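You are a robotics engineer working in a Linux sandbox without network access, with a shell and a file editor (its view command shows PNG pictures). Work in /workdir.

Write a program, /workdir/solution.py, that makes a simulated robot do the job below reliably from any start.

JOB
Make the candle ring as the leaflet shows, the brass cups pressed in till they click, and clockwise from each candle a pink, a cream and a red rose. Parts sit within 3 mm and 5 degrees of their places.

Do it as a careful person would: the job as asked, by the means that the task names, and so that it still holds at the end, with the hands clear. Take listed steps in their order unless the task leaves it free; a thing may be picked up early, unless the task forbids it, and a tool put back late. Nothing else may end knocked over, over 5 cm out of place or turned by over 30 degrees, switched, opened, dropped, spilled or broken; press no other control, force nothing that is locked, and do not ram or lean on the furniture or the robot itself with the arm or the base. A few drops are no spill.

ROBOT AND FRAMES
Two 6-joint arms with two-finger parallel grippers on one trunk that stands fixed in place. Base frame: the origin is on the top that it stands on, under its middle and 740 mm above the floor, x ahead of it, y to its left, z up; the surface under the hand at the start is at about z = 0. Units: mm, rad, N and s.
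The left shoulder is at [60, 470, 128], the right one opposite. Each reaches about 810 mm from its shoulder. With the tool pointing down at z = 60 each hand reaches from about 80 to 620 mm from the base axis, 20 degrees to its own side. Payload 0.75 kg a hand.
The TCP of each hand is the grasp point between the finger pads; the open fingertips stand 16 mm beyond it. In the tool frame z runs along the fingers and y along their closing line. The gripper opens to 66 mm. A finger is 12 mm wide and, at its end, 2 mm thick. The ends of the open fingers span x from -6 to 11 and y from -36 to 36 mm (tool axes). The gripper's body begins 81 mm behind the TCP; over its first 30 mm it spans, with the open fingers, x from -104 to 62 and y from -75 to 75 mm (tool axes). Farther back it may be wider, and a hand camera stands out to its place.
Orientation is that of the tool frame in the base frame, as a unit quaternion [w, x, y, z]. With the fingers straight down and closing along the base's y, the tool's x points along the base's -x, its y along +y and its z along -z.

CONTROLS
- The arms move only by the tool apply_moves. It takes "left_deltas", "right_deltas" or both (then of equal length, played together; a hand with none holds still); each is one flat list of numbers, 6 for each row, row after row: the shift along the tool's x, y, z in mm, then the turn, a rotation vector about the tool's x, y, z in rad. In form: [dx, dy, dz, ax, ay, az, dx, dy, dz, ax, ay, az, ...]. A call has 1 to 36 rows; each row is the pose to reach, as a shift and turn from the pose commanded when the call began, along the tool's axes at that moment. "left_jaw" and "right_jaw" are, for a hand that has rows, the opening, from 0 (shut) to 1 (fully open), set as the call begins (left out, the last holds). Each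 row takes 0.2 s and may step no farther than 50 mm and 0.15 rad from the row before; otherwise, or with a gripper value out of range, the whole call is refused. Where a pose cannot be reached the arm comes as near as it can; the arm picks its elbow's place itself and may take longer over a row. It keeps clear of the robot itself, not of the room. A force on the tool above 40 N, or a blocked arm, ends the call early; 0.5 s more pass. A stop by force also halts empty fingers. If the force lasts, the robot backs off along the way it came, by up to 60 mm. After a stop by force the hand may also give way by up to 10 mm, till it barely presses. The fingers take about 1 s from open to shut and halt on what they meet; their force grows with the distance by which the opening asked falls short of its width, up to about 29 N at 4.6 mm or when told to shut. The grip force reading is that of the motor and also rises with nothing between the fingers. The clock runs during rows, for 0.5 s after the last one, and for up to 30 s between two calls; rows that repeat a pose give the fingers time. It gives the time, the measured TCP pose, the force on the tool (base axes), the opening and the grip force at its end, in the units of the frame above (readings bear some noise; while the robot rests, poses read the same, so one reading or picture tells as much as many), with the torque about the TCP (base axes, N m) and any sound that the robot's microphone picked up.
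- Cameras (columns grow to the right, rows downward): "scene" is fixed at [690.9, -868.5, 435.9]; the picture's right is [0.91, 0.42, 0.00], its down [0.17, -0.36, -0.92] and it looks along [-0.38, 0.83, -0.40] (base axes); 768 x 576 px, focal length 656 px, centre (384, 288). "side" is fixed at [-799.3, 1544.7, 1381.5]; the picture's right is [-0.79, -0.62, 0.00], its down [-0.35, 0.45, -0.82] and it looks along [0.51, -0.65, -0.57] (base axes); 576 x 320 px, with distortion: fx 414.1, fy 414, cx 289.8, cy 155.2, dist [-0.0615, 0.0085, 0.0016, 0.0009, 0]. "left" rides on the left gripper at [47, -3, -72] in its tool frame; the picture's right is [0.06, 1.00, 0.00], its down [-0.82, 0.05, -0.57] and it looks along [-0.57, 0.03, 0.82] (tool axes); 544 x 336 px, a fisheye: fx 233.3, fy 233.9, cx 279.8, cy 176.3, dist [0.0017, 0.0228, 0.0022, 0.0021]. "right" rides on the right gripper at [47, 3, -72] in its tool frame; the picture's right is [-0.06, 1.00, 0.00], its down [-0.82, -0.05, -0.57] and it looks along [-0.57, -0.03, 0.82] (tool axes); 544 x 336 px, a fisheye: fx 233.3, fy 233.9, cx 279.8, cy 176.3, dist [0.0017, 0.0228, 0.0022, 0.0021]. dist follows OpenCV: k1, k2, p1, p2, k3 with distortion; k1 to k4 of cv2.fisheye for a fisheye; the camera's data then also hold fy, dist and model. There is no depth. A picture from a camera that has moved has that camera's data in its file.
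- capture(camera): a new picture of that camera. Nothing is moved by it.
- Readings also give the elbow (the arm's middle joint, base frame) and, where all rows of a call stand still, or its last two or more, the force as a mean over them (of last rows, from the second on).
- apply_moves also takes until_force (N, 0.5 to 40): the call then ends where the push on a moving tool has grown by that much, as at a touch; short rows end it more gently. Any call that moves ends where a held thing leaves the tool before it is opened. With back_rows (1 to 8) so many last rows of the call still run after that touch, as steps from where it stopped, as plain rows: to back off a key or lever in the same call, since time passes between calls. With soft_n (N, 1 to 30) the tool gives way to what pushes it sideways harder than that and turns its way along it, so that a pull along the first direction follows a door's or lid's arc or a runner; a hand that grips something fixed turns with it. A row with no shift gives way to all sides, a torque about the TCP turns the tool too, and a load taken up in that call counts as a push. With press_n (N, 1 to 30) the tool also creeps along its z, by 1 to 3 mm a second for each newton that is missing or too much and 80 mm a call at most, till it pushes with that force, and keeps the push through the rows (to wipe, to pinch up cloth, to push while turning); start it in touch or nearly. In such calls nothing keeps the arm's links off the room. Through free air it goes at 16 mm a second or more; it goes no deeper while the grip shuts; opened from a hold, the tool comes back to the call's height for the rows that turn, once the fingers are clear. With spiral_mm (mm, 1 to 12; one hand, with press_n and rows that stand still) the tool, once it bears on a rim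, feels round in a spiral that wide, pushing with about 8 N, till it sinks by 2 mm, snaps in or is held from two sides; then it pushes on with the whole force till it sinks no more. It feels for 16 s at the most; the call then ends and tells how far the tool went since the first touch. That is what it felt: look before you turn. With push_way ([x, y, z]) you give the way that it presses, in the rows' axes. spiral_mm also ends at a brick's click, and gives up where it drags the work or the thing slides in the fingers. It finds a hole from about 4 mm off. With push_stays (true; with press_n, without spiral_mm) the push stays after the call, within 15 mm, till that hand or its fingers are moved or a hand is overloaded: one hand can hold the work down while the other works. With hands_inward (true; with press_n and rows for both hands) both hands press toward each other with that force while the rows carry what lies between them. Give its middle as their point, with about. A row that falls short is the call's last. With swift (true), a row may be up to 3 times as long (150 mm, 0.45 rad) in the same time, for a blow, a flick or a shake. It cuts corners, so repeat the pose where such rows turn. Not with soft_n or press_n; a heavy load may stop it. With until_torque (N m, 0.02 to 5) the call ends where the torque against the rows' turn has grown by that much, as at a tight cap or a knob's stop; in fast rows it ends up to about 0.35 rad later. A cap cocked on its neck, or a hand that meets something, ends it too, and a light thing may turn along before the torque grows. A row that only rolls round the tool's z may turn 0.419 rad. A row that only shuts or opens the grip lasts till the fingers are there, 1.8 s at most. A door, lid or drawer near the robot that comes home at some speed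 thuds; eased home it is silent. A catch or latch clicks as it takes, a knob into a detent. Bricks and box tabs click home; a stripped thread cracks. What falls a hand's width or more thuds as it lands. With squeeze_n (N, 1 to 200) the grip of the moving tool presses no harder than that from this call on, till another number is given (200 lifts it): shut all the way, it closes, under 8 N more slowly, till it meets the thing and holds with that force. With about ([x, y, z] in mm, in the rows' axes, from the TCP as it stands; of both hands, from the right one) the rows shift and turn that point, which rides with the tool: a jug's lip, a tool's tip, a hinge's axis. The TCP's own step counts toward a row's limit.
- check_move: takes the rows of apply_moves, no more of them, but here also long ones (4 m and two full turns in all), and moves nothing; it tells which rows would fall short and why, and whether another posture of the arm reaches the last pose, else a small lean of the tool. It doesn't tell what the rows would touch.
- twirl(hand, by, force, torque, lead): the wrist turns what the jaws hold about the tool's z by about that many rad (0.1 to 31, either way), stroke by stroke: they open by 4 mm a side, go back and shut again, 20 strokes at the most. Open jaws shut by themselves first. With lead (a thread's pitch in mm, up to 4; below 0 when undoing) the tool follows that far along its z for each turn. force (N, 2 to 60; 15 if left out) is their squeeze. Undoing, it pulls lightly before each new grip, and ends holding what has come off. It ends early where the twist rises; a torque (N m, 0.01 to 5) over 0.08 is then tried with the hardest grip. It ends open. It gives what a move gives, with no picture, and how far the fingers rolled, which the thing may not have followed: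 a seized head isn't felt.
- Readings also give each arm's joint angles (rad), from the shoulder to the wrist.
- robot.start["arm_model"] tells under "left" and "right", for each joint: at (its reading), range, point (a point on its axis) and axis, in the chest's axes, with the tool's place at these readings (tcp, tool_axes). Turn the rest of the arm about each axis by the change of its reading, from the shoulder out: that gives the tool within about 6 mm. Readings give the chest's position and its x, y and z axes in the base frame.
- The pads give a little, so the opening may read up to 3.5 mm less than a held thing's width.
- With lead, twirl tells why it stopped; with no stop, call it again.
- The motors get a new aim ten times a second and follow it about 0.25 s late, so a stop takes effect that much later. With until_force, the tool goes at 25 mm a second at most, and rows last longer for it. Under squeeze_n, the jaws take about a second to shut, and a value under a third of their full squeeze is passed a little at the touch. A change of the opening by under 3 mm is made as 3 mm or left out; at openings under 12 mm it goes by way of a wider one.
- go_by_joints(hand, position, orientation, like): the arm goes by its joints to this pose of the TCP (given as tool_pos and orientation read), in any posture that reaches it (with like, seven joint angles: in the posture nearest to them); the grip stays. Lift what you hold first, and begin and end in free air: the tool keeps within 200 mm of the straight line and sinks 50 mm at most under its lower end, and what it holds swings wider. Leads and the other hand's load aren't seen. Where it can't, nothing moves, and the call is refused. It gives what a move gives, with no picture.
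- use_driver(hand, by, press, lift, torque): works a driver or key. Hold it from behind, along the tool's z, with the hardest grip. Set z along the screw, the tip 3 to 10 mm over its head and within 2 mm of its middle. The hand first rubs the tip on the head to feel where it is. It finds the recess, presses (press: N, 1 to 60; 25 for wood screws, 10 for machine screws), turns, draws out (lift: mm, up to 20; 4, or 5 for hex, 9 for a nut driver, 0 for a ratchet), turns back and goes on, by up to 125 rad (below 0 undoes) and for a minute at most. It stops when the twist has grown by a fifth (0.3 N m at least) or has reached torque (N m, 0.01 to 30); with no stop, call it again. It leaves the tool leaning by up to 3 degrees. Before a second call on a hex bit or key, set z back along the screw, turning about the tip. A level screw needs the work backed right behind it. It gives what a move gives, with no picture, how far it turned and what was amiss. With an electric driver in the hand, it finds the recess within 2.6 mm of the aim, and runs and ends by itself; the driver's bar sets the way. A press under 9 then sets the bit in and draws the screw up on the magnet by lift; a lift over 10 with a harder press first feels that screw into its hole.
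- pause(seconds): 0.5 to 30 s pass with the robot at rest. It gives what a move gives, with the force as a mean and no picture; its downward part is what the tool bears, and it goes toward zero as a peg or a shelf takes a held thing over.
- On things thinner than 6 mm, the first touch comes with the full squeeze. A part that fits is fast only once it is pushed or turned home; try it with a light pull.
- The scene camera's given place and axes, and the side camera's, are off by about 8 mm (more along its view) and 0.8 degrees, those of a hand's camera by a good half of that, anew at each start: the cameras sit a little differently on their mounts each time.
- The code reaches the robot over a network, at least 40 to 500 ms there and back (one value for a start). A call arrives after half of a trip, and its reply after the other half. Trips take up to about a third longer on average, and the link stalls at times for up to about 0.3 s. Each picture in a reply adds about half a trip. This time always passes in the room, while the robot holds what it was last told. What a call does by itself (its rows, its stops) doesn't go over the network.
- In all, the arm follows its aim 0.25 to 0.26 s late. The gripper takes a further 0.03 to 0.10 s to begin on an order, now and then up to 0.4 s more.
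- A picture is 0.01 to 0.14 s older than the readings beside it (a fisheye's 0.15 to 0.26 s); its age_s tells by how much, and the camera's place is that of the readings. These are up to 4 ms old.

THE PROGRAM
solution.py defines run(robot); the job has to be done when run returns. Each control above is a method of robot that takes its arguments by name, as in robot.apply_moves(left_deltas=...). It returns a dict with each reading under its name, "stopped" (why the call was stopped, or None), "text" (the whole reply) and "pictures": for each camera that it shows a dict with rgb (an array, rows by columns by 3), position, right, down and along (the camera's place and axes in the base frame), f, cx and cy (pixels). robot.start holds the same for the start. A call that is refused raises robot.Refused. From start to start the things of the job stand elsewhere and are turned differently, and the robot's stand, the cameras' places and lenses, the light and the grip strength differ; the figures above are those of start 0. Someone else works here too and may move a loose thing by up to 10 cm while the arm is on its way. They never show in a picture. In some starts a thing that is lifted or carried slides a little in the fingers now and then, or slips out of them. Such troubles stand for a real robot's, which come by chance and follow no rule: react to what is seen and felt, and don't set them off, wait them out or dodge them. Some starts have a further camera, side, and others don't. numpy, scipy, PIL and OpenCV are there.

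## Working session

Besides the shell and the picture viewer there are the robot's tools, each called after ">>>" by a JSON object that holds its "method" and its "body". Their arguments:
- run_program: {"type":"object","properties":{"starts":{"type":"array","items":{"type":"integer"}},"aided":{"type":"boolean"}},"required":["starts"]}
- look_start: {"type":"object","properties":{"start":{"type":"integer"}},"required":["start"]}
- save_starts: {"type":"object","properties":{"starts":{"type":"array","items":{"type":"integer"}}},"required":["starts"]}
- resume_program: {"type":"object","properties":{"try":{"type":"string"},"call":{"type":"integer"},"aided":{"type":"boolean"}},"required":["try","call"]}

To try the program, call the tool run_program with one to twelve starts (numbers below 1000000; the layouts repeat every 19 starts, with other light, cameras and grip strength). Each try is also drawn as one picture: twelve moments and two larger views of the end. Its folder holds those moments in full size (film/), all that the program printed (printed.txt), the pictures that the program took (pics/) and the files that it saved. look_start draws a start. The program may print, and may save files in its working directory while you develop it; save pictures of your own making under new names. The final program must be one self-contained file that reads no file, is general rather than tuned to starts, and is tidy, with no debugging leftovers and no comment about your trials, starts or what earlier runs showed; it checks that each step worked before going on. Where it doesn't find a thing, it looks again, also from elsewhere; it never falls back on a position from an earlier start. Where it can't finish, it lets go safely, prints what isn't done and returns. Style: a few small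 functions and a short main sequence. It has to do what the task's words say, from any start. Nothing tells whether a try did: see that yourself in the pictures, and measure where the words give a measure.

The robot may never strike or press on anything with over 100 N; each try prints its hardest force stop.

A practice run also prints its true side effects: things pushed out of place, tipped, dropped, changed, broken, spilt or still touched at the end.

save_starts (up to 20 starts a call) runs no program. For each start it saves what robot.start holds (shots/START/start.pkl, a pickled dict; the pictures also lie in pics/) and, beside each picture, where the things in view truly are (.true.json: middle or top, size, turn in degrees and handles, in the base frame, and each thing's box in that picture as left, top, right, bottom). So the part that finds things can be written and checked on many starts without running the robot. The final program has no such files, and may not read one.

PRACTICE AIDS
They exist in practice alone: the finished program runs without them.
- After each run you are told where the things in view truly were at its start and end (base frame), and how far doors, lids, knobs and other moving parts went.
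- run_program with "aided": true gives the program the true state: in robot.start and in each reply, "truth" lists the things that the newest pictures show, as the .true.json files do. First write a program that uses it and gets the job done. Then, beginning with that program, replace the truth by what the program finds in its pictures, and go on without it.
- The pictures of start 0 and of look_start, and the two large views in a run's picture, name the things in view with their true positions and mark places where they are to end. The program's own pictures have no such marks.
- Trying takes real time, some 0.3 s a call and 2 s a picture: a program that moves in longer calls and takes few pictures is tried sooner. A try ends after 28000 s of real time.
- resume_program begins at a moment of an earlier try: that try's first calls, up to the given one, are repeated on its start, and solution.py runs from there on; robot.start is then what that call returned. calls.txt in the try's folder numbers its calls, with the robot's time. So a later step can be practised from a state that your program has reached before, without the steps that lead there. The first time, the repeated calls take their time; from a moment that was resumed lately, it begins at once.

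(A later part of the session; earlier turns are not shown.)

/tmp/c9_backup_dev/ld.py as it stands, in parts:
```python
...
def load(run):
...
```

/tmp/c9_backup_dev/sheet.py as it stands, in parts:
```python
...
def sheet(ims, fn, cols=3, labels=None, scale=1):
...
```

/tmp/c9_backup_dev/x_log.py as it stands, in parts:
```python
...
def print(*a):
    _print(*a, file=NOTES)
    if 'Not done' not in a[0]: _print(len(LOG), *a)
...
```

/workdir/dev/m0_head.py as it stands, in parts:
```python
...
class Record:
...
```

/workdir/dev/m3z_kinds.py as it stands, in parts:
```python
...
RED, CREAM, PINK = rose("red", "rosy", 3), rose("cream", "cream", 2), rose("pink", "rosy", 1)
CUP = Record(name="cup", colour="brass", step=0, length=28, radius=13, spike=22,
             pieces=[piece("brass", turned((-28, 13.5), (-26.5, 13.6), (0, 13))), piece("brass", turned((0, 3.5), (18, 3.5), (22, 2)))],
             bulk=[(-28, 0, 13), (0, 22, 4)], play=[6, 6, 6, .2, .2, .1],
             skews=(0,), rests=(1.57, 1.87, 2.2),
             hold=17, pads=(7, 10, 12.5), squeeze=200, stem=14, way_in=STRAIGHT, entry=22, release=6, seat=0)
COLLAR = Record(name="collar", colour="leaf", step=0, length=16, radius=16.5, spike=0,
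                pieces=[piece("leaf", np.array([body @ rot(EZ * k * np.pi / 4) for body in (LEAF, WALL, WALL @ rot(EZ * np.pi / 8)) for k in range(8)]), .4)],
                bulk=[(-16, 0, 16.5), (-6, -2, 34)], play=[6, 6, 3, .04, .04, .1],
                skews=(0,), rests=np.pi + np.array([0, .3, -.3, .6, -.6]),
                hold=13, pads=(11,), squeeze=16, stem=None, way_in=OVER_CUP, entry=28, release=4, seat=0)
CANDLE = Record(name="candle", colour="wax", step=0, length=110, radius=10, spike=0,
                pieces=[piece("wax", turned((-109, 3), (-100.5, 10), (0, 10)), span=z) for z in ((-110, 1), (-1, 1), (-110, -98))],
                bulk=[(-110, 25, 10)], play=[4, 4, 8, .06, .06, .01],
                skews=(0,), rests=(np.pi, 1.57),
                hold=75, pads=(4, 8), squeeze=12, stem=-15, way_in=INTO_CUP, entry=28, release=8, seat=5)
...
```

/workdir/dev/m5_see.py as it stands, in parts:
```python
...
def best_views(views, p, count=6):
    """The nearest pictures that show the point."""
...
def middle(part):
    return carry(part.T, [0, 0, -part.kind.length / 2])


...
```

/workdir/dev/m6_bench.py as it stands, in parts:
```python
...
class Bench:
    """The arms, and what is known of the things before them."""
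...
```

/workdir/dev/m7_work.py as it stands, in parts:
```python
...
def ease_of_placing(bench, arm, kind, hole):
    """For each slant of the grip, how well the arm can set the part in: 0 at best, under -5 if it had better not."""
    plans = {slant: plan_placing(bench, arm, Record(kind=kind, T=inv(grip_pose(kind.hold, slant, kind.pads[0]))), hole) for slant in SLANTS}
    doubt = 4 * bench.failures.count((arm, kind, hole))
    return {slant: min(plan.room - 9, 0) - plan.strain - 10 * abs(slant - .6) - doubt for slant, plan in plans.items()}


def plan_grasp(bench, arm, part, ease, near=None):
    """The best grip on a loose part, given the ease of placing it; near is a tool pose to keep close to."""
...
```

>>> {"method": "run_program", "body": {"starts": [55,56,57,58,59,60,61,62,63,64], "aided": true}}

```text
start 55: the program ran to its end; ended at 1842 s after 1017 calls; force stops 0; side effects: none; picture: runs/030_start55/film.png
truly, at the start (base frame, mm): moss ring middle [305.0, -55.0, 18.0], turned -90.0 degrees; leaf collar middle [201.0, -489.0, 8.0], turned -87.0 degrees; candle middle [373.0, -243.0, 61.0], turned -89.0 degrees; leaf collar middle [1.0, -216.0, 8.0], turned -152.0 degrees; candle middle [374.0, -311.0, 61.0], turned -89.0 degrees; leaf collar middle [223.0, -369.0, 8.0], turned -167.0 degrees; candle middle [375.0, -379.0, 61.0], turned -89.0 degrees; rose head middle [287.0, 215.0, 47.0], turned -90.0 degrees; rose head middle [440.0, 144.0, 22.0], turned 50.0 degrees; rose head middle [99.0, 103.0, 22.0], turned 176.0 degrees; rose head middle [78.0, -80.0, 22.0], turned 5.0 degrees; rose head middle [431.0, 354.0, 22.0], turned -24.0 degrees; rose head middle [255.0, 401.0, 22.0], turned -173.0 degrees; rose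 head middle [328.0, 355.0, 22.0], turned -110.0 degrees; rose head middle [145.0, 266.0, 25.0], turned -96.0 degrees; rose head middle [185.0, 340.0, 26.0], turned -177.0 degrees
truly, at the end (base frame, mm): moss ring middle [306.0, -55.0, 18.0], turned -90.0 degrees; leaf collar middle [201.0, -489.0, 8.0], turned -87.0 degrees; candle middle [373.0, -243.0, 61.0], turned -89.0 degrees; leaf collar middle [1.0, -216.0, 8.0], turned -152.0 degrees; candle middle [374.0, -311.0, 61.0], turned -89.0 degrees; leaf collar middle [223.0, -369.0, 8.0], turned -167.0 degrees; candle middle [375.0, -379.0, 61.0], turned -89.0 degrees; rose head middle [287.0, 215.0, 47.0], turned -90.0 degrees; rose head middle [440.0, 144.0, 22.0], turned 50.0 degrees; rose head middle [99.0, 103.0, 22.0], turned 176.0 degrees; rose head middle [78.0, -80.0, 22.0], turned 5.0 degrees; rose head middle [431.0, 354.0, 22.0], turned -24.0 degrees; rose head middle [255.0, 401.0, 22.0], turned -173.0 degrees; rose head middle [328.0, 355.0, 22.0], turned -110.0 degrees; rose head middle [145.0, 266.0, 25.0], turned -96.0 degrees; rose head middle [185.0, 340.0, 26.0], turned -177.0 degrees
136 Trouble: the fingers missed a cup
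407 Trouble: deliberate drop
532 Trouble: no cup is in sight and reach
651 Trouble: no cup is in sight and reach
773 Trouble: no cup is in sight and reach
895 Trouble: no cup is in sight and reach
1017 Trouble: no cup is in sight and reach
placed 2

start 56: the program ran to its end; ended at 2203 s after 1154 calls; force stops 0; side effects: none; picture: runs/030_start56/film.png
truly, at the start (base frame, mm): moss ring middle [355.0, 95.0, 18.0], turned -90.0 degrees; leaf collar middle [265.0, -80.0, 8.0], turned -90.0 degrees; candle middle [500.0, -104.0, 61.0], turned -93.0 degrees; leaf collar middle [247.0, -203.0, 8.0], turned -59.0 degrees; candle middle [497.0, -172.0, 61.0], turned -93.0 degrees; leaf collar middle [172.0, -319.0, 8.0], turned -93.0 degrees; candle middle [493.0, -240.0, 61.0], turned -93.0 degrees; rose head middle [460.0, 446.0, 25.0], turned 64.0 degrees; rose head middle [272.0, 561.0, 22.0], turned -170.0 degrees; rose head middle [69.0, 325.0, 22.0], turned -93.0 degrees; rose head middle [360.0, 255.0, 27.0], turned 38.0 degrees; rose head middle [384.0, 544.0, 22.0], turned 5.0 degrees; rose head middle [307.0, 458.0, 47.0], turned -47.0 degrees; rose head middle [495.0, 207.0, 21.0], turned -22.0 degrees; rose head middle [93.0, 240.0, 22.0], turned 107.0 degrees; rose head middle [168.0, -24.0, 22.0], turned 59.0 degrees
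truly, at the end (base frame, mm): moss ring middle [354.0, 94.0, 18.0], turned -91.0 degrees; leaf collar middle [265.0, -80.0, 8.0], turned -90.0 degrees; candle middle [500.0, -103.0, 61.0], turned -93.0 degrees; leaf collar middle [247.0, -203.0, 8.0], turned -59.0 degrees; candle middle [497.0, -172.0, 61.0], turned -93.0 degrees; leaf collar middle [172.0, -319.0, 8.0], turned -93.0 degrees; candle middle [493.0, -240.0, 61.0], turned -93.0 degrees; rose head middle [461.0, 447.0, 25.0], turned 66.0 degrees; rose head middle [272.0, 561.0, 22.0], turned -170.0 degrees; rose head middle [69.0, 325.0, 22.0], turned -93.0 degrees; rose head middle [359.0, 255.0, 27.0], turned 39.0 degrees; rose head middle [384.0, 544.0, 22.0], turned 5.0 degrees; rose head middle [307.0, 458.0, 47.0], turned -47.0 degrees; rose head middle [495.0, 207.0, 21.0], turned -22.0 degrees; rose head middle [93.0, 240.0, 22.0], turned 107.0 degrees; rose head middle [168.0, -24.0, 22.0], turned 59.0 degrees
211 Trouble: deliberate drop
349 Trouble: the fingers missed a cup
540 Trouble: no cup is in sight and reach
666 Trouble: no cup is in sight and reach
788 Trouble: no cup is in sight and reach
910 Trouble: no cup is in sight and reach
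1032 Trouble: no cup is in sight and reach
1154 Trouble: no cup is in sight and reach
placed 2

start 57: the program ran to its end; ended at 3622 s after 1900 calls; force stops 0; side effects: none; picture: runs/030_start57/film.png
truly, at the start (base frame, mm): moss ring middle [355.0, -5.0, 18.0], turned -90.0 degrees; leaf collar middle [138.0, -146.0, 8.0], turned -147.0 degrees; candle middle [405.0, -202.0, 61.0], turned -93.0 degrees; leaf collar middle [180.0, -266.0, 8.0], turned 177.0 degrees; candle middle [401.0, -270.0, 61.0], turned -93.0 degrees; leaf collar middle [368.0, -453.0, 8.0], turned 136.0 degrees; candle middle [397.0, -338.0, 61.0], turned -93.0 degrees; rose head middle [151.0, 22.0, 22.0], turned -173.0 degrees; rose head middle [382.0, 452.0, 21.0], turned 74.0 degrees; rose head middle [430.0, 193.0, 47.0], turned -39.0 degrees; rose head middle [103.0, 130.0, 22.0], turned -104.0 degrees; rose head middle [352.0, 474.0, 21.0], turned -66.0 degrees; rose head middle [337.0, 338.0, 47.0], turned -95.0 degrees; rose head middle [449.0, 353.0, 22.0], turned 35.0 degrees; rose head middle [334.0, 192.0, 47.0], turned 47.0 degrees; rose head middle [131.0, 273.0, 22.0], turned 78.0 degrees
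truly, at the end (base frame, mm): moss ring middle [355.0, -4.0, 18.0], turned -90.0 degrees; leaf collar middle [307.0, -86.0, 44.0], turned -125.0 degrees; candle middle [308.0, -85.0, 96.0], turned -22.0 degrees; leaf collar middle [308.0, 79.0, 44.0], turned 139.0 degrees; candle middle [308.0, 79.0, 96.0], turned 68.0 degrees; leaf collar middle [450.0, -4.0, 44.0], turned 62.0 degrees; candle middle [450.0, -4.0, 96.0], turned -160.0 degrees; rose head middle [355.0, -97.0, 52.0], turned 166.0 degrees; rose head middle [260.0, -1.0, 52.0], turned -31.0 degrees; rose head middle [438.0, -50.0, 52.0], turned 94.0 degrees; rose head middle [273.0, 46.0, 52.0], turned -180.0 degrees; rose head middle [402.0, 80.0, 52.0], turned -162.0 degrees; rose head middle [275.0, -52.0, 52.0], turned -151.0 degrees; rose head middle [440.0, 44.0, 52.0], turned 106.0 degrees; rose head middle [404.0, -85.0, 52.0], turned 3.0 degrees; rose head middle [354.0, 90.0, 52.0], turned 62.0 degrees
207 Trouble: deliberate drop
553 Trouble: deliberate drop
802 Trouble: a red rose has left the fingers
1287 Trouble: deliberate drop
1624 Trouble: deliberate drop
placed 18

start 58: the program ran to its end; ended at 3650 s after 1733 calls; force stops 0; side effects: none; picture: runs/030_start58/film.png
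truly, at the start (base frame, mm): moss ring middle [379.0, -2.0, 18.0], turned -91.0 degrees; leaf collar middle [261.0, -195.0, 8.0], turned -94.0 degrees; candle middle [417.0, -207.0, 61.0], turned -87.0 degrees; leaf collar middle [159.0, -277.0, 8.0], turned -11.0 degrees; candle middle [421.0, -275.0, 61.0], turned -87.0 degrees; leaf collar middle [447.0, -441.0, 8.0], turned -153.0 degrees; candle middle [424.0, -343.0, 61.0], turned -87.0 degrees; rose head middle [139.0, -79.0, 22.0], turned 59.0 degrees; rose head middle [224.0, 288.0, 27.0], turned -61.0 degrees; rose head middle [333.0, 191.0, 47.0], turned 151.0 degrees; rose head middle [195.0, 62.0, 22.0], turned 69.0 degrees; rose head middle [231.0, 455.0, 22.0], turned -128.0 degrees; rose head middle [96.0, 318.0, 22.0], turned -67.0 degrees; rose head middle [410.0, 340.0, 47.0], turned -24.0 degrees; rose head middle [417.0, 447.0, 22.0], turned -124.0 degrees; rose head middle [480.0, 304.0, 22.0], turned 2.0 degrees
truly, at the end (base frame, mm): moss ring middle [380.0, 0.0, 18.0], turned -91.0 degrees; leaf collar middle [330.0, -81.0, 44.0], turned 46.0 degrees; candle middle [330.0, -81.0, 96.0], turned -38.0 degrees; leaf collar middle [334.0, 83.0, 44.0], turned 84.0 degrees; candle middle [334.0, 84.0, 96.0], turned -42.0 degrees; leaf collar middle [475.0, -2.0, 44.0], turned 131.0 degrees; candle middle [474.0, -2.0, 96.0], turned -29.0 degrees; rose head middle [462.0, 47.0, 52.0], turned 149.0 degrees; rose head middle [283.0, 2.0, 52.0], turned -179.0 degrees; rose head middle [462.0, -49.0, 52.0], turned 151.0 degrees; rose head middle [297.0, 51.0, 52.0], turned 158.0 degrees; rose head middle [431.0, 83.0, 52.0], turned 32.0 degrees; rose head middle [382.0, 95.0, 52.0], turned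 71.0 degrees; rose head middle [378.0, -97.0, 52.0], turned -133.0 degrees; rose head middle [425.0, -84.0, 52.0], turned -31.0 degrees; rose head middle [295.0, -44.0, 52.0], turned 9.0 degrees
210 Trouble: deliberate drop
479 Trouble: deliberate drop
920 Trouble: deliberate drop
1511 Trouble: deliberate drop
placed 18

start 59: the program ran to its end; ended at 1499 s after 885 calls; force stops 0; side effects: none; picture: runs/030_start59/film.png
truly, at the start (base frame, mm): moss ring middle [390.0, 0.0, 18.0], turned -90.0 degrees; leaf collar middle [204.0, -202.0, 8.0], turned -104.0 degrees; candle middle [415.0, -217.0, 61.0], turned -88.0 degrees; leaf collar middle [202.0, -70.0, 8.0], turned -93.0 degrees; candle middle [417.0, -285.0, 61.0], turned -88.0 degrees; leaf collar middle [302.0, -442.0, 8.0], turned 175.0 degrees; candle middle [419.0, -353.0, 61.0], turned -88.0 degrees; rose head middle [100.0, 70.0, 22.0], turned -76.0 degrees; rose head middle [253.0, 376.0, 27.0], turned -148.0 degrees; rose head middle [494.0, 312.0, 22.0], turned -92.0 degrees; rose head middle [65.0, 241.0, 22.0], turned -70.0 degrees; rose head middle [485.0, 192.0, 22.0], turned 161.0 degrees; rose head middle [199.0, 325.0, 22.0], turned 176.0 degrees; rose head middle [480.0, 426.0, 22.0], turned 23.0 degrees; rose head middle [334.0, 192.0, 47.0], turned 47.0 degrees; rose head middle [370.0, 428.0, 22.0], turned 35.0 degrees
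truly, at the end (base frame, mm): moss ring middle [391.0, 1.0, 18.0], turned -89.0 degrees; leaf collar middle [204.0, -202.0, 8.0], turned -104.0 degrees; candle middle [415.0, -217.0, 61.0], turned -88.0 degrees; leaf collar middle [202.0, -70.0, 8.0], turned -93.0 degrees; candle middle [417.0, -285.0, 61.0], turned -88.0 degrees; leaf collar middle [302.0, -442.0, 8.0], turned 175.0 degrees; candle middle [419.0, -353.0, 61.0], turned -88.0 degrees; rose head middle [100.0, 70.0, 22.0], turned -76.0 degrees; rose head middle [253.0, 376.0, 27.0], turned -148.0 degrees; rose head middle [494.0, 312.0, 22.0], turned -92.0 degrees; rose head middle [65.0, 241.0, 22.0], turned -70.0 degrees; rose head middle [485.0, 192.0, 22.0], turned 161.0 degrees; rose head middle [199.0, 325.0, 22.0], turned 176.0 degrees; rose head middle [480.0, 426.0, 22.0], turned 23.0 degrees; rose head middle [334.0, 192.0, 47.0], turned 47.0 degrees; rose head middle [370.0, 428.0, 22.0], turned 35.0 degrees
275 Trouble: deliberate drop
397 Trouble: no cup is in sight and reach
519 Trouble: no cup is in sight and reach
641 Trouble: no cup is in sight and reach
763 Trouble: no cup is in sight and reach
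885 Trouble: no cup is in sight and reach
placed 2

start 60: the program ran to its end; ended at 1598 s after 882 calls; force stops 0; side effects: none; picture: runs/030_start60/film.png
truly, at the start (base frame, mm): moss ring middle [315.0, -49.0, 18.0], turned -92.0 degrees; leaf collar middle [100.0, -230.0, 8.0], turned -43.0 degrees; candle middle [379.0, -257.0, 61.0], turned -90.0 degrees; leaf collar middle [370.0, -507.0, 8.0], turned 151.0 degrees; candle middle [379.0, -325.0, 61.0], turned -90.0 degrees; leaf collar middle [225.0, -509.0, 8.0], turned -171.0 degrees; candle middle [379.0, -393.0, 61.0], turned -90.0 degrees; rose head middle [118.0, 85.0, 22.0], turned -145.0 degrees; rose head middle [212.0, 290.0, 47.0], turned -19.0 degrees; rose head middle [106.0, -93.0, 22.0], turned -177.0 degrees; rose head middle [0.0, 156.0, 22.0], turned 154.0 degrees; rose head middle [111.0, 338.0, 22.0], turned 93.0 degrees; rose head middle [443.0, 144.0, 22.0], turned -5.0 degrees; rose head middle [410.0, 305.0, 26.0], turned 91.0 degrees; rose head middle [288.0, 395.0, 22.0], turned 151.0 degrees; rose head middle [210.0, 215.0, 47.0], turned 118.0 degrees
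truly, at the end (base frame, mm): moss ring middle [315.0, -49.0, 18.0], turned -92.0 degrees; leaf collar middle [100.0, -230.0, 8.0], turned -43.0 degrees; candle middle [379.0, -257.0, 61.0], turned -90.0 degrees; leaf collar middle [370.0, -507.0, 8.0], turned 151.0 degrees; candle middle [379.0, -325.0, 61.0], turned -90.0 degrees; leaf collar middle [225.0, -509.0, 8.0], turned -171.0 degrees; candle middle [379.0, -393.0, 61.0], turned -90.0 degrees; rose head middle [118.0, 85.0, 22.0], turned -145.0 degrees; rose head middle [212.0, 290.0, 47.0], turned -19.0 degrees; rose head middle [106.0, -93.0, 22.0], turned -177.0 degrees; rose head middle [0.0, 156.0, 22.0], turned 154.0 degrees; rose head middle [111.0, 338.0, 22.0], turned 93.0 degrees; rose head middle [443.0, 144.0, 22.0], turned -5.0 degrees; rose head middle [410.0, 305.0, 26.0], turned 91.0 degrees; rose head middle [288.0, 395.0, 22.0], turned 151.0 degrees; rose head middle [210.0, 215.0, 47.0], turned 118.0 degrees
272 Trouble: deliberate drop
397 Trouble: no cup is in sight and reach
519 Trouble: no cup is in sight and reach
641 Trouble: no cup is in sight and reach
760 Trouble: no cup is in sight and reach
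882 Trouble: no cup is in sight and reach
placed 2

start 61: the program ran to its end; ended at 3335 s after 1903 calls; force stops 0; side effects: none; picture: runs/030_start61/film.png
truly, at the start (base frame, mm): moss ring middle [355.0, -5.0, 18.0], turned -90.0 degrees; leaf collar middle [181.0, -195.0, 8.0], turned -90.0 degrees; candle middle [429.0, -207.0, 61.0], turned -90.0 degrees; leaf collar middle [309.0, -431.0, 8.0], turned 90.0 degrees; candle middle [429.0, -275.0, 61.0], turned -90.0 degrees; leaf collar middle [577.0, -308.0, 8.0], turned -100.0 degrees; candle middle [429.0, -343.0, 61.0], turned -90.0 degrees; rose head middle [315.0, 461.0, 22.0], turned -117.0 degrees; rose head middle [497.0, 332.0, 22.0], turned -84.0 degrees; rose head middle [495.0, 193.0, 22.0], turned -101.0 degrees; rose head middle [424.0, 462.0, 22.0], turned 132.0 degrees; rose head middle [476.0, 258.0, 22.0], turned 143.0 degrees; rose head middle [74.0, 265.0, 22.0], turned 13.0 degrees; rose head middle [154.0, 55.0, 22.0], turned 61.0 degrees; rose head middle [372.0, 159.0, 29.0], turned 21.0 degrees; rose head middle [205.0, 223.0, 25.0], turned -89.0 degrees
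truly, at the end (base frame, mm): moss ring middle [357.0, -4.0, 18.0], turned -90.0 degrees; leaf collar middle [311.0, -86.0, 44.0], turned -107.0 degrees; candle middle [310.0, -86.0, 96.0], turned 15.0 degrees; leaf collar middle [452.0, -3.0, 44.0], turned 167.0 degrees; candle middle [452.0, -2.0, 96.0], turned -69.0 degrees; leaf collar middle [309.0, 79.0, 44.0], turned -95.0 degrees; candle middle [309.0, 79.0, 96.0], turned -127.0 degrees; rose head middle [437.0, 44.0, 52.0], turned 10.0 degrees; rose head middle [405.0, -85.0, 52.0], turned 120.0 degrees; rose head middle [273.0, -52.0, 52.0], turned 13.0 degrees; rose head middle [275.0, 43.0, 52.0], turned 78.0 degrees; rose head middle [402.0, 79.0, 52.0], turned 47.0 degrees; rose head middle [441.0, -49.0, 52.0], turned 151.0 degrees; rose head middle [358.0, -98.0, 52.0], turned 45.0 degrees; rose head middle [263.0, -4.0, 52.0], turned -180.0 degrees; rose head middle [358.0, 93.0, 52.0], turned 56.0 degrees
132 Trouble: a cup is not where it was
272 Trouble: deliberate drop
657 Trouble: deliberate drop
1099 Trouble: deliberate drop
1723 Trouble: deliberate drop
placed 18

start 62: the program ran to its end; ended at 2986 s after 1606 calls; force stops 0; side effects: none; picture: runs/030_start62/film.png
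truly, at the start (base frame, mm): moss ring middle [369.0, -33.0, 18.0], turned -89.0 degrees; leaf collar middle [175.0, -14.0, 8.0], turned -94.0 degrees; candle middle [429.0, -207.0, 61.0], turned -90.0 degrees; leaf collar middle [160.0, -229.0, 8.0], turned -54.0 degrees; candle middle [429.0, -275.0, 61.0], turned -90.0 degrees; leaf collar middle [45.0, -306.0, 8.0], turned -72.0 degrees; candle middle [429.0, -343.0, 61.0], turned -90.0 degrees; rose head middle [337.0, 265.0, 47.0], turned -90.0 degrees; rose head middle [310.0, 447.0, 22.0], turned -129.0 degrees; rose head middle [401.0, 407.0, 22.0], turned 170.0 degrees; rose head middle [93.0, 119.0, 22.0], turned 72.0 degrees; rose head middle [192.0, 174.0, 22.0], turned -16.0 degrees; rose head middle [492.0, 392.0, 22.0], turned -162.0 degrees; rose head middle [446.0, 217.0, 27.0], turned 111.0 degrees; rose head middle [488.0, 153.0, 22.0], turned 20.0 degrees; rose head middle [119.0, 287.0, 22.0], turned 122.0 degrees
truly, at the end (base frame, mm): moss ring middle [370.0, -31.0, 18.0], turned -88.0 degrees; leaf collar middle [465.0, -29.0, 44.0], turned -118.0 degrees; candle middle [466.0, -29.0, 96.0], turned -23.0 degrees; leaf collar middle [325.0, -115.0, 44.0], turned -75.0 degrees; candle middle [326.0, -115.0, 96.0], turned -109.0 degrees; leaf collar middle [321.0, 50.0, 44.0], turned 109.0 degrees; candle middle [322.0, 50.0, 97.0], turned 63.0 degrees; rose head middle [374.0, -126.0, 52.0], turned 120.0 degrees; rose head middle [277.0, -32.0, 52.0], turned -13.0 degrees; rose head middle [455.0, -75.0, 52.0], turned 167.0 degrees; rose head middle [289.0, 15.0, 52.0], turned 31.0 degrees; rose head middle [422.0, -112.0, 52.0], turned 117.0 degrees; rose head middle [288.0,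 -82.0, 52.0], turned 15.0 degrees; rose head middle [451.0, 16.0, 52.0], turned 104.0 degrees; rose head middle [416.0, 54.0, 52.0], turned 29.0 degrees; rose head middle [370.0, 63.0, 52.0], turned 75.0 degrees
276 Trouble: deliberate drop
555 Trouble: deliberate drop
1356 Trouble: deliberate drop
placed 18

start 63: the program ran to its end; ended at 4018 s after 2070 calls; force stops 0; side effects: none; picture: runs/030_start63/film.png
truly, at the start (base frame, mm): moss ring middle [372.0, 2.0, 18.0], turned -85.0 degrees; leaf collar middle [215.0, -428.0, 8.0], turned 91.0 degrees; candle middle [380.0, -191.0, 61.0], turned -77.0 degrees; leaf collar middle [214.0, -243.0, 8.0], turned 97.0 degrees; candle middle [395.0, -257.0, 61.0], turned -77.0 degrees; leaf collar middle [521.0, -295.0, 8.0], turned -90.0 degrees; candle middle [411.0, -323.0, 61.0], turned -77.0 degrees; rose head middle [80.0, 67.0, 22.0], turned 91.0 degrees; rose head middle [129.0, 272.0, 22.0], turned -127.0 degrees; rose head middle [492.0, 217.0, 22.0], turned 15.0 degrees; rose head middle [260.0, 190.0, 47.0], turned 123.0 degrees; rose head middle [478.0, 421.0, 22.0], turned -177.0 degrees; rose head middle [380.0, 441.0, 22.0], turned 85.0 degrees; rose head middle [484.0, 310.0, 22.0], turned -100.0 degrees; rose head middle [185.0, -58.0, 22.0], turned 9.0 degrees; rose head middle [181.0, 148.0, 22.0], turned 164.0 degrees
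truly, at the end (base frame, mm): 
308 Trouble: deliberate drop
601 Trouble: deliberate drop
733 Trouble: a collar is not where it was
874 Trouble: the fingers missed a collar
1247 Trouble: deliberate drop
1890 Trouble: deliberate drop
placed 18

start 64: the program ran to its end; ended at 3685 s after 1769 calls; force stops 0; side effects: none; picture: runs/030_start64/film.png
truly, at the start (base frame, mm): moss ring middle [355.0, -5.0, 18.0], turned -90.0 degrees; leaf collar middle [527.0, -308.0, 8.0], turned 114.0 degrees; candle middle [429.0, -207.0, 61.0], turned -90.0 degrees; leaf collar middle [248.0, -196.0, 8.0], turned -23.0 degrees; candle middle [429.0, -275.0, 61.0], turned -90.0 degrees; leaf collar middle [244.0, -481.0, 8.0], turned 23.0 degrees; candle middle [429.0, -343.0, 61.0], turned -90.0 degrees; rose head middle [448.0, 365.0, 15.0], turned 175.0 degrees; rose head middle [262.0, 340.0, 47.0], turned -19.0 degrees; rose head middle [501.0, 276.0, 22.0], turned -92.0 degrees; rose head middle [260.0, 190.0, 47.0], turned 123.0 degrees; rose head middle [355.0, 458.0, 22.0], turned 23.0 degrees; rose head middle [159.0, 303.0, 22.0], turned -47.0 degrees; rose head middle [498.0, 190.0, 22.0], turned 160.0 degrees; rose head middle [110.0, 169.0, 22.0], turned 3.0 degrees; rose head middle [218.0, 450.0, 22.0], turned -74.0 degrees
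truly, at the end (base frame, mm): moss ring middle [357.0, -4.0, 18.0], turned -90.0 degrees; leaf collar middle [309.0, -87.0, 44.0], turned 46.0 degrees; candle middle [308.0, 79.0, 96.0], turned 111.0 degrees; leaf collar middle [452.0, -4.0, 44.0], turned -130.0 degrees; candle middle [310.0, -86.0, 96.0], turned 135.0 degrees; leaf collar middle [308.0, 79.0, 44.0], turned -123.0 degrees; candle middle [451.0, -3.0, 96.0], turned -72.0 degrees; rose head middle [274.0, 43.0, 52.0], turned 16.0 degrees; rose head middle [263.0, -5.0, 52.0], turned 27.0 degrees; rose head middle [273.0, -50.0, 52.0], turned 152.0 degrees; rose head middle [355.0, -100.0, 52.0], turned -118.0 degrees; rose head middle [405.0, 79.0, 52.0], turned 45.0 degrees; rose head middle [439.0, -49.0, 52.0], turned 103.0 degrees; rose head middle [440.0, 46.0, 52.0], turned 29.0 degrees; rose head middle [405.0, -84.0, 52.0], turned 125.0 degrees; rose head middle [356.0, 92.0, 52.0], turned 63.0 degrees
140 Trouble: deliberate drop
563 Trouble: deliberate drop
1163 Trouble: deliberate drop
1508 Trouble: deliberate drop
placed 18
```

```bash
cd /workdir/dev; for s in 55 56 59 60; do echo "=== $s"; python pr.py 030_start$s | cut -c1-250 | head -14; grep loose ../runs/030_start$s/notes.txt | tail -5 | sed 's/;/\n/g' | grep -i "cup"; done
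```

```text
=== 55

126 survey: 18 loose
126 cup 0: pick r(452,-375,13) r9 s0.8 g0
  !! Trouble: the fingers missed a cup
261 survey: 18 loose
261 cup 0: pick r(153,-207,13) r8 s0.8 g26 M0.5/1 Hl7 Hr26 M0.6/1 M0.5/0J0.5/0 L2 L5 P8 P13 ♪ P18 P23
325 cup 4: pick r(476,-445,13) r9 s0.8 g26 M0.5/1 T3 Hl6 Hr26 M0.6/1 M0.5/1J0.5/0 L2 L2 P8 ♪ P13 P18
391 cup 8: pick r(521,-171,13) r9 s0.8 g26 DROP(533,-167,48)
  !! Trouble: deliberate drop
532 survey: 16 loose
532 cup 8:
  !! Trouble: no cup is in sight and reach
651 survey: 16 loose
651 cup 8:
 cup [ 493. -183.   14.] 1.05
 cup [ 493. -183.   14.] 1.06
 cup [ 493. -183.   14.] 1.06
 cup [ 493. -183.   14.] 1.07
 cup [ 493. -183.   14.] 1.10
=== 56

126 survey: 18 loose
126 cup 0: pick r(471,-324,14) r9 s0.8 g26 M0.7/1 Hl7 Hr26 M0.6/1 M0.6/2J0.6/0 L1 L5 P8 P13 ♪ P18 P23
196 cup 4: pick r(399,-362,14) r9 s0.8 g26 DROP(393,-350,49)
  !! Trouble: deliberate drop
336 survey: 17 loose
336 cup 4: pick r(569,-19,14) r-2 s0.8 g0
  !! Trouble: the fingers missed a cup
471 survey: 17 loose
471 cup 4: pick r(604,-97,14) r8 s0.8 g26 M0.3/2 Hl6 Hr26 M0.6/1 M0.6/1J0.6/0 L2 L3 P8 ♪ P13 P18
540 cup 8:
  !! Trouble: no cup is in sight and reach
666 survey: 16 loose
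666 cup 8:
 cup [ 406. -382.   15.] 1.02
 cup [ 407. -382.   15.] 1.03
 cup [ 407. -382.   14.] 1.03
 cup [ 407. -382.   13.] 1.02
 cup [ 407. -382.   13.] 1.01
=== 59

126 survey: 18 loose
126 cup 0: pick r(281,-328,14) r9 s0.8 g26 M0.5/1 Hl7 Hr26 M0.6/1 M0.5/2J0.2/0 L4 L6 P8 ♪ P13 P18
192 cup 4: pick r(501,-427,13) r9 s0.8 g26 M0.4/1 Hl6 Hr26 M0.6/1 M0.5/0J0.5/0 L2 L5 P8 P13 ♪ P18 P23
255 cup 8: pick r(655,-173,12) r4 s0.8 g26 DROP(646,-161,98) heard: thud
  !! Trouble: deliberate drop
397 survey: 15 loose
397 cup 8:
  !! Trouble: no cup is in sight and reach
519 survey: 15 loose
519 cup 8:
  !! Trouble: no cup is in sight and reach
641 survey: 15 loose
641 cup 8:
=== 60

126 survey: 19 loose
126 cup 0: pick r(237,-209,13) r8 s0.7 g26 M0.5/1 Hl7 Hr26 M0.5/1 M0.5/1J0.4/0 L2 L7 P8 P13 P18 ♪ P23 P28
190 cup 4: pick r(482,-190,13) r8 s0.8 g26 M0.4/2 Hl6 Hr26 M0.5/1 M0.6/1J0.5/0 L2 L4 P8 P13 ♪ P18 P23
257 cup 8: pick r(216,-383,13) r9 s0.8 g26 DROP(216,-397,45)
  !! Trouble: deliberate drop
397 survey: 16 loose
397 cup 8:
  !! Trouble: no cup is in sight and reach
519 survey: 16 loose
519 cup 8:
  !! Trouble: no cup is in sight and reach
641 survey: 16 loose
641 cup 8:
 cup [ 216. -361.   14.] 1.12
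 cup [ 215. -361.   14.] 1.11
 cup [ 215. -361.   15.] 1.11
 cup [ 215. -361.   14.] 1.09
 cup [ 215. -361.   13.] 1.06
```

```bash
cd /workdir/dev; cat > e6.py <<'EOF'
from ld import *
K={k.name:k for k in (CUP,COLLAR,CANDLE,RED,CREAM,PINK)}
def bench_at(D,S):
    b=Bench(Record(start=D['start'])); b.ring,b.doubt,b.furniture=S['ring'],S['doubt'],S['furniture']
    b.loose=[Record(kind=K[k],T=T,score=s) for k,T,s in S['loose']]; b.placed=[(K[k],h) for k,h in S['placed']]
    for a in b.arms: vars(a).update(S['arms'][a.side]); a.fingers=D['arms'][a.side]['fingers']
    return b
if __name__=='__main__':
  ims=[];lab=[]
  for s in (55,56,60,59):
    D=load(f'030_start{s}'); b=bench_at(D,D['end']); views=list(D['V'].values())[-40:]
    cups=[p for p in b.loose if p.kind is CUP]
    ease={a:ease_of_placing(b,a,CUP,8) for a in b.arms}
    for c in cups:
        print(s,middle(c),c.T[:3,2],[round(plan_grasp(b,a,c,ease[a]).room,1) for a in b.arms])
    p=middle(cups[0]) if cups else np.array([650,-160,13.])
    for v in best_views(views,p,3): ims.append(v.rgb); lab.append(f'{s} {v.i}')
    del D
  sheet(ims,'/tmp/a.png',3,lab)
EOF
python e6.py
```

```text
55 [ 492.92 -183.05   13.84] [-0.02  0.    1.  ] [-inf, -inf]
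56 [ 407.11 -382.04   13.34] [-0.07  0.01  1.  ] [-inf, -inf]
60 [ 215.11 -360.79   13.23] [ 0.11 -0.01  0.99] [-inf, np.float64(-14.1)]
```

View /tmp/a.png

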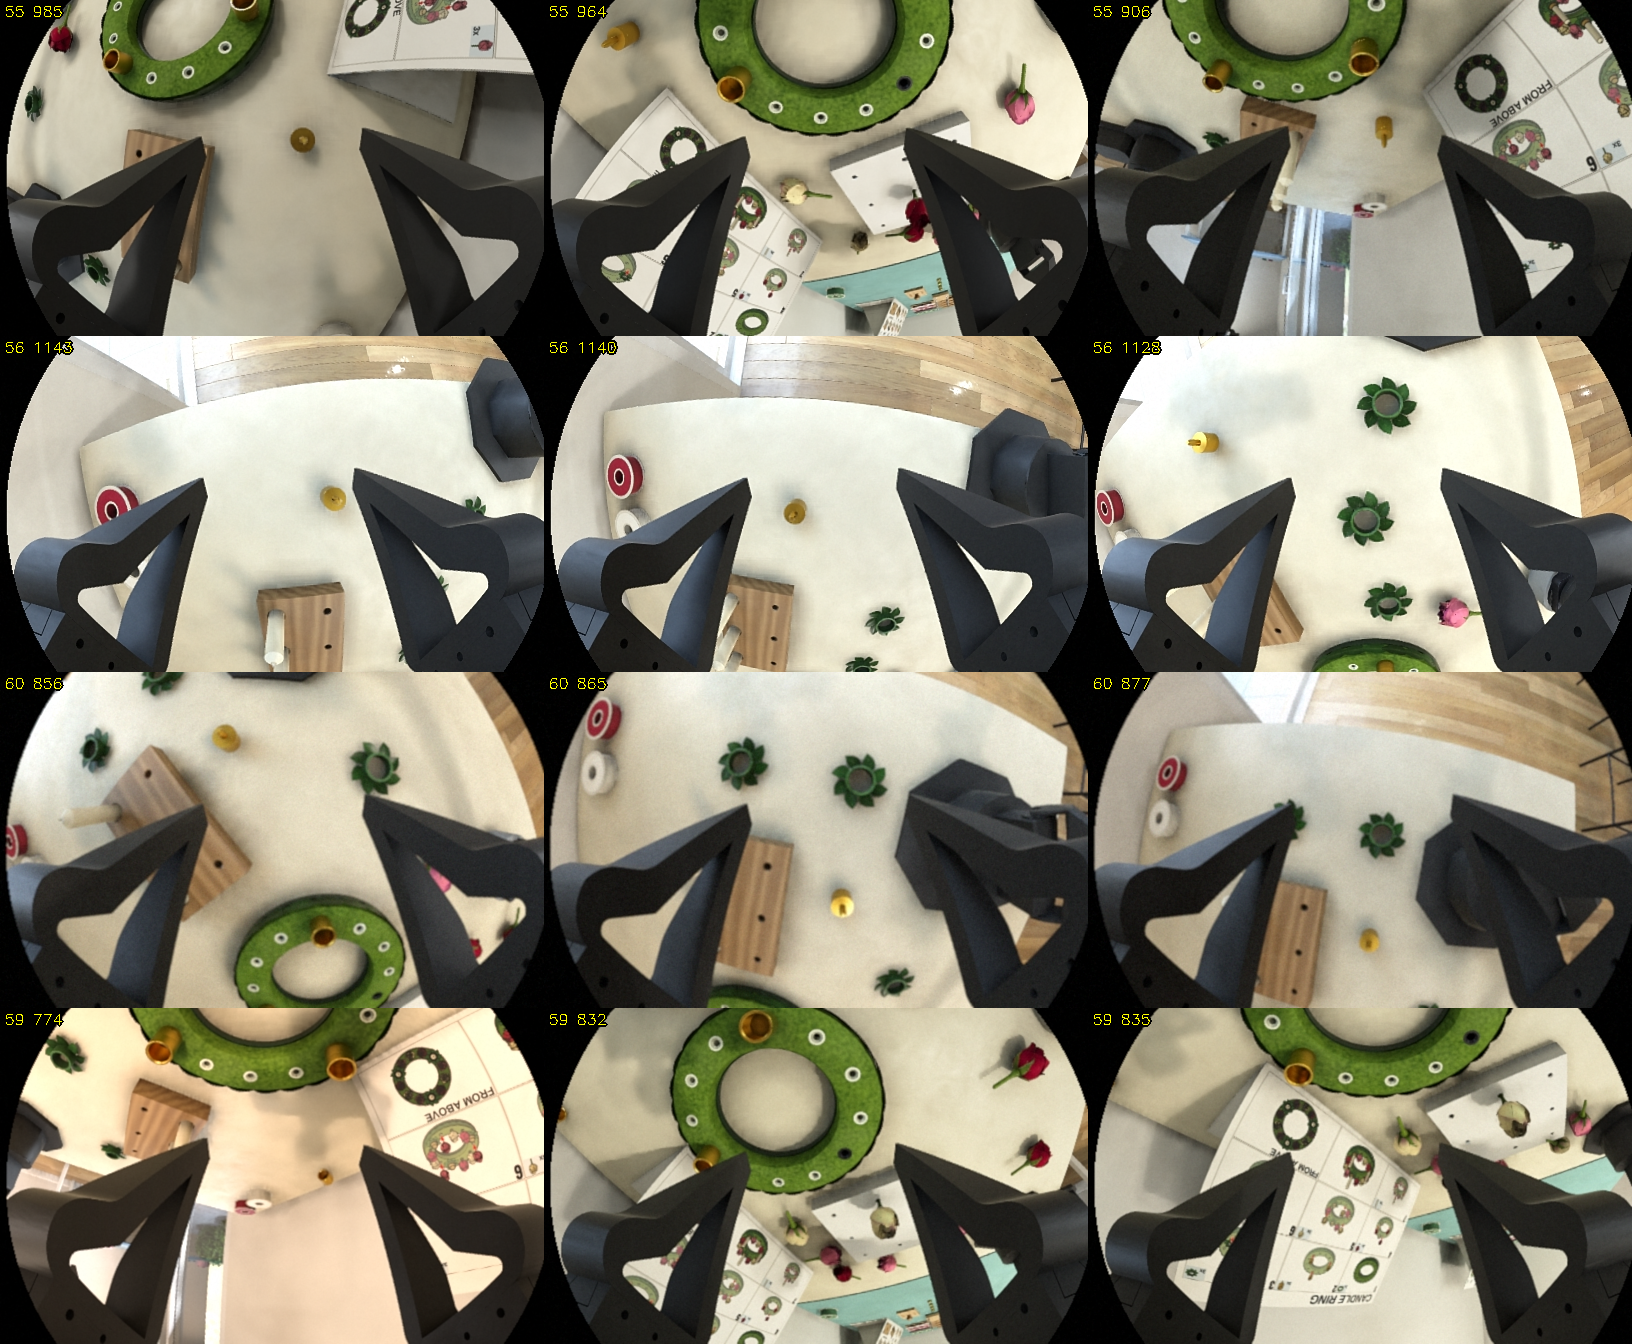

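```bash
cd /workdir/dev; for s in 57 58 61 62 63 64; do echo "=== $s"; python pr.py 030_start$s | grep -A3 "DROP\|missed\|not where\|left the" | grep -v '^--\|deliberate' | cut -c1-230; done; python d0.py | grep -v found | sed 's/(.candle[^)]*)//g'
```

```text
=== 57
190 cup 4: pick r(179,-355,13) r6 s0.8 g26 DROP(192,-362,45)
332 survey: 17 loose
332 cup 4: pick r(142,-327,14) r8 s0.8 g26 M0.6/1 T0 Hl7 Hr26 M0.5/1 M0.5/0J0.5/0 L2 L5 P8 P13 ♪ P18 P23
538 collar 8: pick r(181,-267,9) r9 s0.7 g33 DROP(181,-268,32)
678 survey: 13 loose
678 collar 8: pick r(176,-286,9) r9 s0.6 g34 M0.7/1 L-2 L-0 O1 O1
  !! Trouble: a red rose has left the fingers DOWN(155,-19)
931 survey: 11 loose
931 red rose 7: pick r(151,-15,22) r9 s0.8 g35 M0.7/2 M0.6/0J0.6/0 L0 L-1 O1 O4
975 red rose 11: pick l(462,336,21) r9 s0.8 g40 DOWN(121,-37)
1269 pink rose 1: pick l(340,338,66) r9 s0.9 g34 DROP(337,338,128)
1412 survey: 6 loose
1412 pink rose 1: pick l(419,176,49) r9 s0.8 g35 DOWN(120,-18)
1608 candle 0: pick r(401,-271,61) r9 s0.6 g19 DROP(401,-271,39)
1752 survey: 3 loose
1752 candle 0: pick r(397,-339,61) r9 s0.7 g19 M0.8/1 ~ L-3 L-2 O2 O1
=== 58
194 cup 4: pick r(582,-214,12) r9 s0.8 g26 DROP(572,-225,43)
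335 survey: 17 loose
335 cup 4: pick r(600,-149,13) r6 s0.9 g26 M0.4/1 Hl6 Hr26 M0.6/1 M0.5/0J0.5/0 L2 L5 P8 P13 ♪ P18 P23
463 collar 0: pick r(160,-279,8) r9 s0.7 g33 DROP(160,-279,35)
604 survey: 15 loose
604 collar 0: pick r(446,-444,7) r9 s0.5 g34 M0.4/1 L-1 L1 O1 O1
900 cream rose 2: pick l(406,454,21) r9 s0.7 g36 DROP(419,444,107)
1048 survey: 9 loose
1048 cream rose 2: pick l(376,415,20) r9 s0.5 g35 DOWN(176,-21)
1495 candle 4: pick r(421,-278,61) r9 s0.7 g20 DROP(420,-279,86) heard: thud
1636 survey: 2 loose
1636 candle 4: pick r(417,-210,61) r9 s0.6 g19 M0.8/2 ~ L-3 L-1 O1 O1
=== 61
  !! Trouble: a cup is not where it was
257 survey: 18 loose
257 cup 0: pick r(462,-153,12) r7 s0.8 g26 DROP(447,-154,99)
397 survey: 18 loose
397 cup 0: pick r(452,-406,13) r6 s0.8 g26 M0.7/1 T2 Hl7 Hr26 M0.5/2 M0.5/1J0.5/0 ~ L2 L6 P8 ♪ P13 P18
642 collar 4: pick r(576,-307,8) r9 s0.7 g33 DROP(577,-306,36)
782 survey: 14 loose
782 collar 4: pick r(179,-195,9) r9 s0.7 g34 M0.2/3 L1 L0 O1 O1
1081 cream rose 2: pick l(486,276,23) r9 s0.3 g35 DROP(474,259,107)
1224 survey: 9 loose
1224 cream rose 2: pick l(476,332,23) r9 s0.5 g35 DOWN(120,4)
1707 candle 8: pick r(428,-342,61) r9 s0.7 g19 DROP(429,-342,89)
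1848 survey: 1 loose
1848 candle 8: pick r(427,-341,61) r9 s0.7 g19 M0.8/1 L-2 L-2 O3 O0 O2 O1 O4 O2 O3 O5 O4 O3 O2 O1 O1 O1
=== 62
261 cup 8: pick r(543,-253,14) r9 s0.8 g26 DROP(555,-245,46)
398 survey: 16 loose
398 cup 8: pick r(534,-236,13) r9 s0.8 g26 M0.5/1 Hl7 Hr26 M0.5/1 M0.5/0J0.5/0 L2 L6 P8 P13 ♪ P18 P23
536 collar 8: pick r(49,-306,8) r9 s0.7 g33 DROP(48,-305,83)
681 survey: 13 loose
681 collar 8: pick r(49,-303,8) r9 s0.7 g33 M0.5/1 L-0 L-1 O2 O1
1336 candle 4: pick r(433,-341,61) r9 s0.7 g20 DROP(298,-140,154) heard: thud
1482 survey: 2 loose
1482 candle 4: pick r(433,-273,61) r9 s0.7 g19 M0.9/1 L-0 L-1 O3 O2
=== 63
254 cup 8: pick r(640,-106,13) r9 s0.7 g26 M0.2/1 Hl6 Hr26 M0.6/1 DROP(300,57,115)
434 survey: 16 loose
434 cup 8: pick l(307,134,13) r-2 s0.8 g26 M0.7/2 Hr6 Hl26 M0.6/1 M0.5/1J0.5/0 L3 L6 P8 P13 P18 ♪ P23 P28
580 collar 8: pick r(217,-429,9) r9 s0.7 g33 DROP(327,33,247) heard: thud
727 survey: 13 loose
727 collar 8: pick r(398,16,12) r9 s0.3
  !! Trouble: a collar is not where it was
858 survey: 13 loose
858 collar 8: pick l(397,16,13) r9 s0.3 ~ g0
  !! Trouble: the fingers missed a collar
999 survey: 13 loose
999 collar 8: pick r(404,24,13) r7 s0.3 g33 M0.2/2 M0.4/1 L1 L0 O2? O4?
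1046 red rose 3: pick l(262,192,67) r9 s0.8 g35 M0.6/5 M0.5/0J0.5/2 L-1 L-2 O3 O4
1229 cream rose 2: pick r(189,-77,21) r9 s0.7 g35 DROP(220,-23,204) heard: thud
1375 survey: 9 loose
1375 cream rose 2: pick r(188,-64,19) r9 s0.8 g34 M0.5/1 Hl3 Hr41 M0.5/3 M0.7/2J0.5/1 L-2 L-2 O1 O5
1874 candle 8: pick r(382,-191,61) r9 s0.7 g19 DROP(380,-190,90)
2015 survey: 1 loose
2015 candle 8: pick r(382,-192,61) r9 s0.7 g19 M0.9/1 L-0 L-1 O2 O1 O2 O4 O3 O5 O3 O3 O4 O2 O2 O1 O0 O1
=== 64
126 cup 0: pick r(333,-474,13) r9 s0.8 g26 DROP(336,-461,46)
265 survey: 18 loose
265 cup 0: pick r(186,-316,13) r8 s0.7 g26 M0.6/0 Hl7 Hr26 M0.5/1 M0.5/1J0.5/1 L2 L6 P8 P13 ♪ P18 P23
546 collar 8: pick r(240,-485,8) r9 s0.7 g33 DROP(239,-485,83) heard: thud
688 survey: 13 loose
688 collar 8: pick r(242,-489,9) r9 s0.7 g33 M0.7/1 L-1 L-0 O1? O1
1147 pink rose 5: pick l(483,271,23) r9 s0.8 g36 DROP(502,270,57)
1292 survey: 5 loose
1292 pink rose 5: pick l(490,319,19) r9 s0.8 g35 M0.5/1 Hr4 Hl42 M0.6/1 M0.7/2J0.6/2 L-1 L-2 O3 O3
1487 candle 4: pick r(427,-212,61) r9 s0.7 g19 DROP(313,-107,155)
1634 survey: 2 loose
1634 candle 4: pick r(426,-281,61) r9 s0.7 g19 M0.8/1 ~ L-1 L-1 O1 O1
026_start19 [('leaf c', [240.0, -117.0, 10.0], 174), , ('leaf c', [221.0, -226.0, 8.0], 0), , ('leaf c', [368.0, -453.0, 8.0], 0), ]
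026_start20 [('leaf c', [363.0, -13.0, 8.0], 0), , ('leaf c', [159.0, -277.0, 8.0], 0), , ('leaf c', [382.0, -192.0, 38.0], 0), ]
026_start22 [('leaf c', [332.0, -132.0, 44.0], 0), , ('leaf c', [387.0, -194.0, 8.0], 0), , ('leaf c', [225.0, -509.0, 8.0], 0), ]
026_start27 [('leaf c', [246.0, -442.0, 8.0], 0), , ('leaf c', [310.0, -101.0, 44.0], 0), , ('leaf c', [432.0, -94.0, 44.0], 0), ]
026_start28 [('leaf c', [220.0, -199.0, 8.0], 0), , ('leaf c', [115.0, -37.0, 8.0], 0), , ('leaf c', [451.0, -124.0, 8.0], 180), ]
026_start30 [('leaf c', [183.0, -197.0, 8.0], 0), , ('leaf c', [231.0, -170.0, 9.0], 4), , ('leaf c', [142.0, -332.0, 8.0], 0), ]
026_start31 [('leaf c', [419.0, -146.0, 19.0], 141), , ('leaf c', [344.0, -26.0, 8.0], 0), , ('leaf c', [206.0, -418.0, 8.0], 0), ]
026_start35 [('leaf c', [71.0, -100.0, 8.0], 0), , ('leaf c', [217.0, -373.0, 8.0], 0), , ('leaf c', [82.0, -325.0, 8.0], 0), ]
026_start36 [('leaf c', [201.0, -489.0, 8.0], 0), , ('leaf c', [480.0, -175.0, 8.0], 180), , ('leaf c', [278.0, -122.0, 44.0], 0), ]
026_start37 [('leaf c', [265.0, -80.0, 8.0], 0), , ('leaf c', [376.0, -93.0, 8.0], 0), , ('leaf c', [107.0, 82.0, 8.0], 0), ]
```

```bash
cd /workdir/dev; cat fin.py; for s in 57 58 61 62 63 64; do python fin.py 030_start$s; done
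```

```text
# end state of runs: truth (if aided) and a top-down picture from the last overview
from ld import *
ims=[]
for run in sys.argv[1:]:
    D=pickle.load(open(f'/workdir/runs/{run}/log.pkl','rb')); last={}
    caps=[e for e in D['log'] if e['name']=='capture']
    T=next((e['reply']['truth'] for e in caps[::-1] if len(e['reply'].get('truth') or [])>=16),None)
    if T:
        ring=[t for t in T if 'ring' in t['name']][0]; r=[*ring['centre'][:2],np.radians(ring['yaw']+90)]
        H=hole_at(r,np.arange(12))
        print(run,*['%s off %.1f tilt %d z %s |'%(n,max(norm(H[:,:2]-t['centre'][:2],axis=1).min() for t in T if t['name']==n),max(t['tilt'] for t in T if t['name']==n),sorted({t['centre'][2] for t in T if t['name']==n})) for n in ('leaf collar','rose head','candle')])
    files=sorted([f for f in glob.glob(f'/workdir/runs/{run}/pics/*.png') if '/000_' not in f],key=lambda f:int(os.path.basename(f).split('_')[0]))
    ring=D['end']['ring']; best=None
    for e,f in list(zip(caps,files))[-10:]:
        pic=dict(e['reply']['pictures'][e['args']['camera']]); pic['rgb']=cv2.imread(f)[...,::-1].copy(); v=View(pic)
        d=norm(v.T[:2,3]-ring[:2])-v.T[2,3]*.5
        if best is None or d<best[0]: best=d,v
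    v=best[1]; im=v.sample(v.rgb,grid(ring,160,1,65)); im=np.ascontiguousarray(im); cv2.putText(im,run,(3,14),0,.5,(255,0,0),1); ims.append(im)
while len(ims)%4: ims.append(ims[0]*0)
cv2.imwrite('/tmp/fin.png',np.vstack([np.hstack(ims[k:k+4]) for k in range(0,len(ims),4)])[...,::-1])
030_start57 leaf collar off 0.9 tilt 0 z [44.0] | rose head off 3.0 tilt 4 z [52.0] | candle off 1.4 tilt 0 z [96.0] |
030_start58 leaf collar off 1.2 tilt 0 z [44.0] | rose head off 2.8 tilt 4 z [52.0] | candle off 1.2 tilt 0 z [96.0] |
030_start61 leaf collar off 1.5 tilt 0 z [44.0] | rose head off 3.0 tilt 4 z [52.0] | candle off 2.0 tilt 0 z [96.0] |
030_start62 leaf collar off 1.4 tilt 0 z [44.0] | rose head off 3.4 tilt 4 z [52.0] | candle off 2.4 tilt 1 z [96.0, 97.0] |
030_start63 leaf collar off 1.4 tilt 180 z [44.0] | rose head off 2.6 tilt 4 z [52.0] | candle off 2.2 tilt 2 z [96.0, 99.0] |
030_start64 leaf collar off 1.7 tilt 0 z [44.0] | rose head off 2.6 tilt 4 z [52.0] | candle off 1.7 tilt 0 z [96.0] |
```

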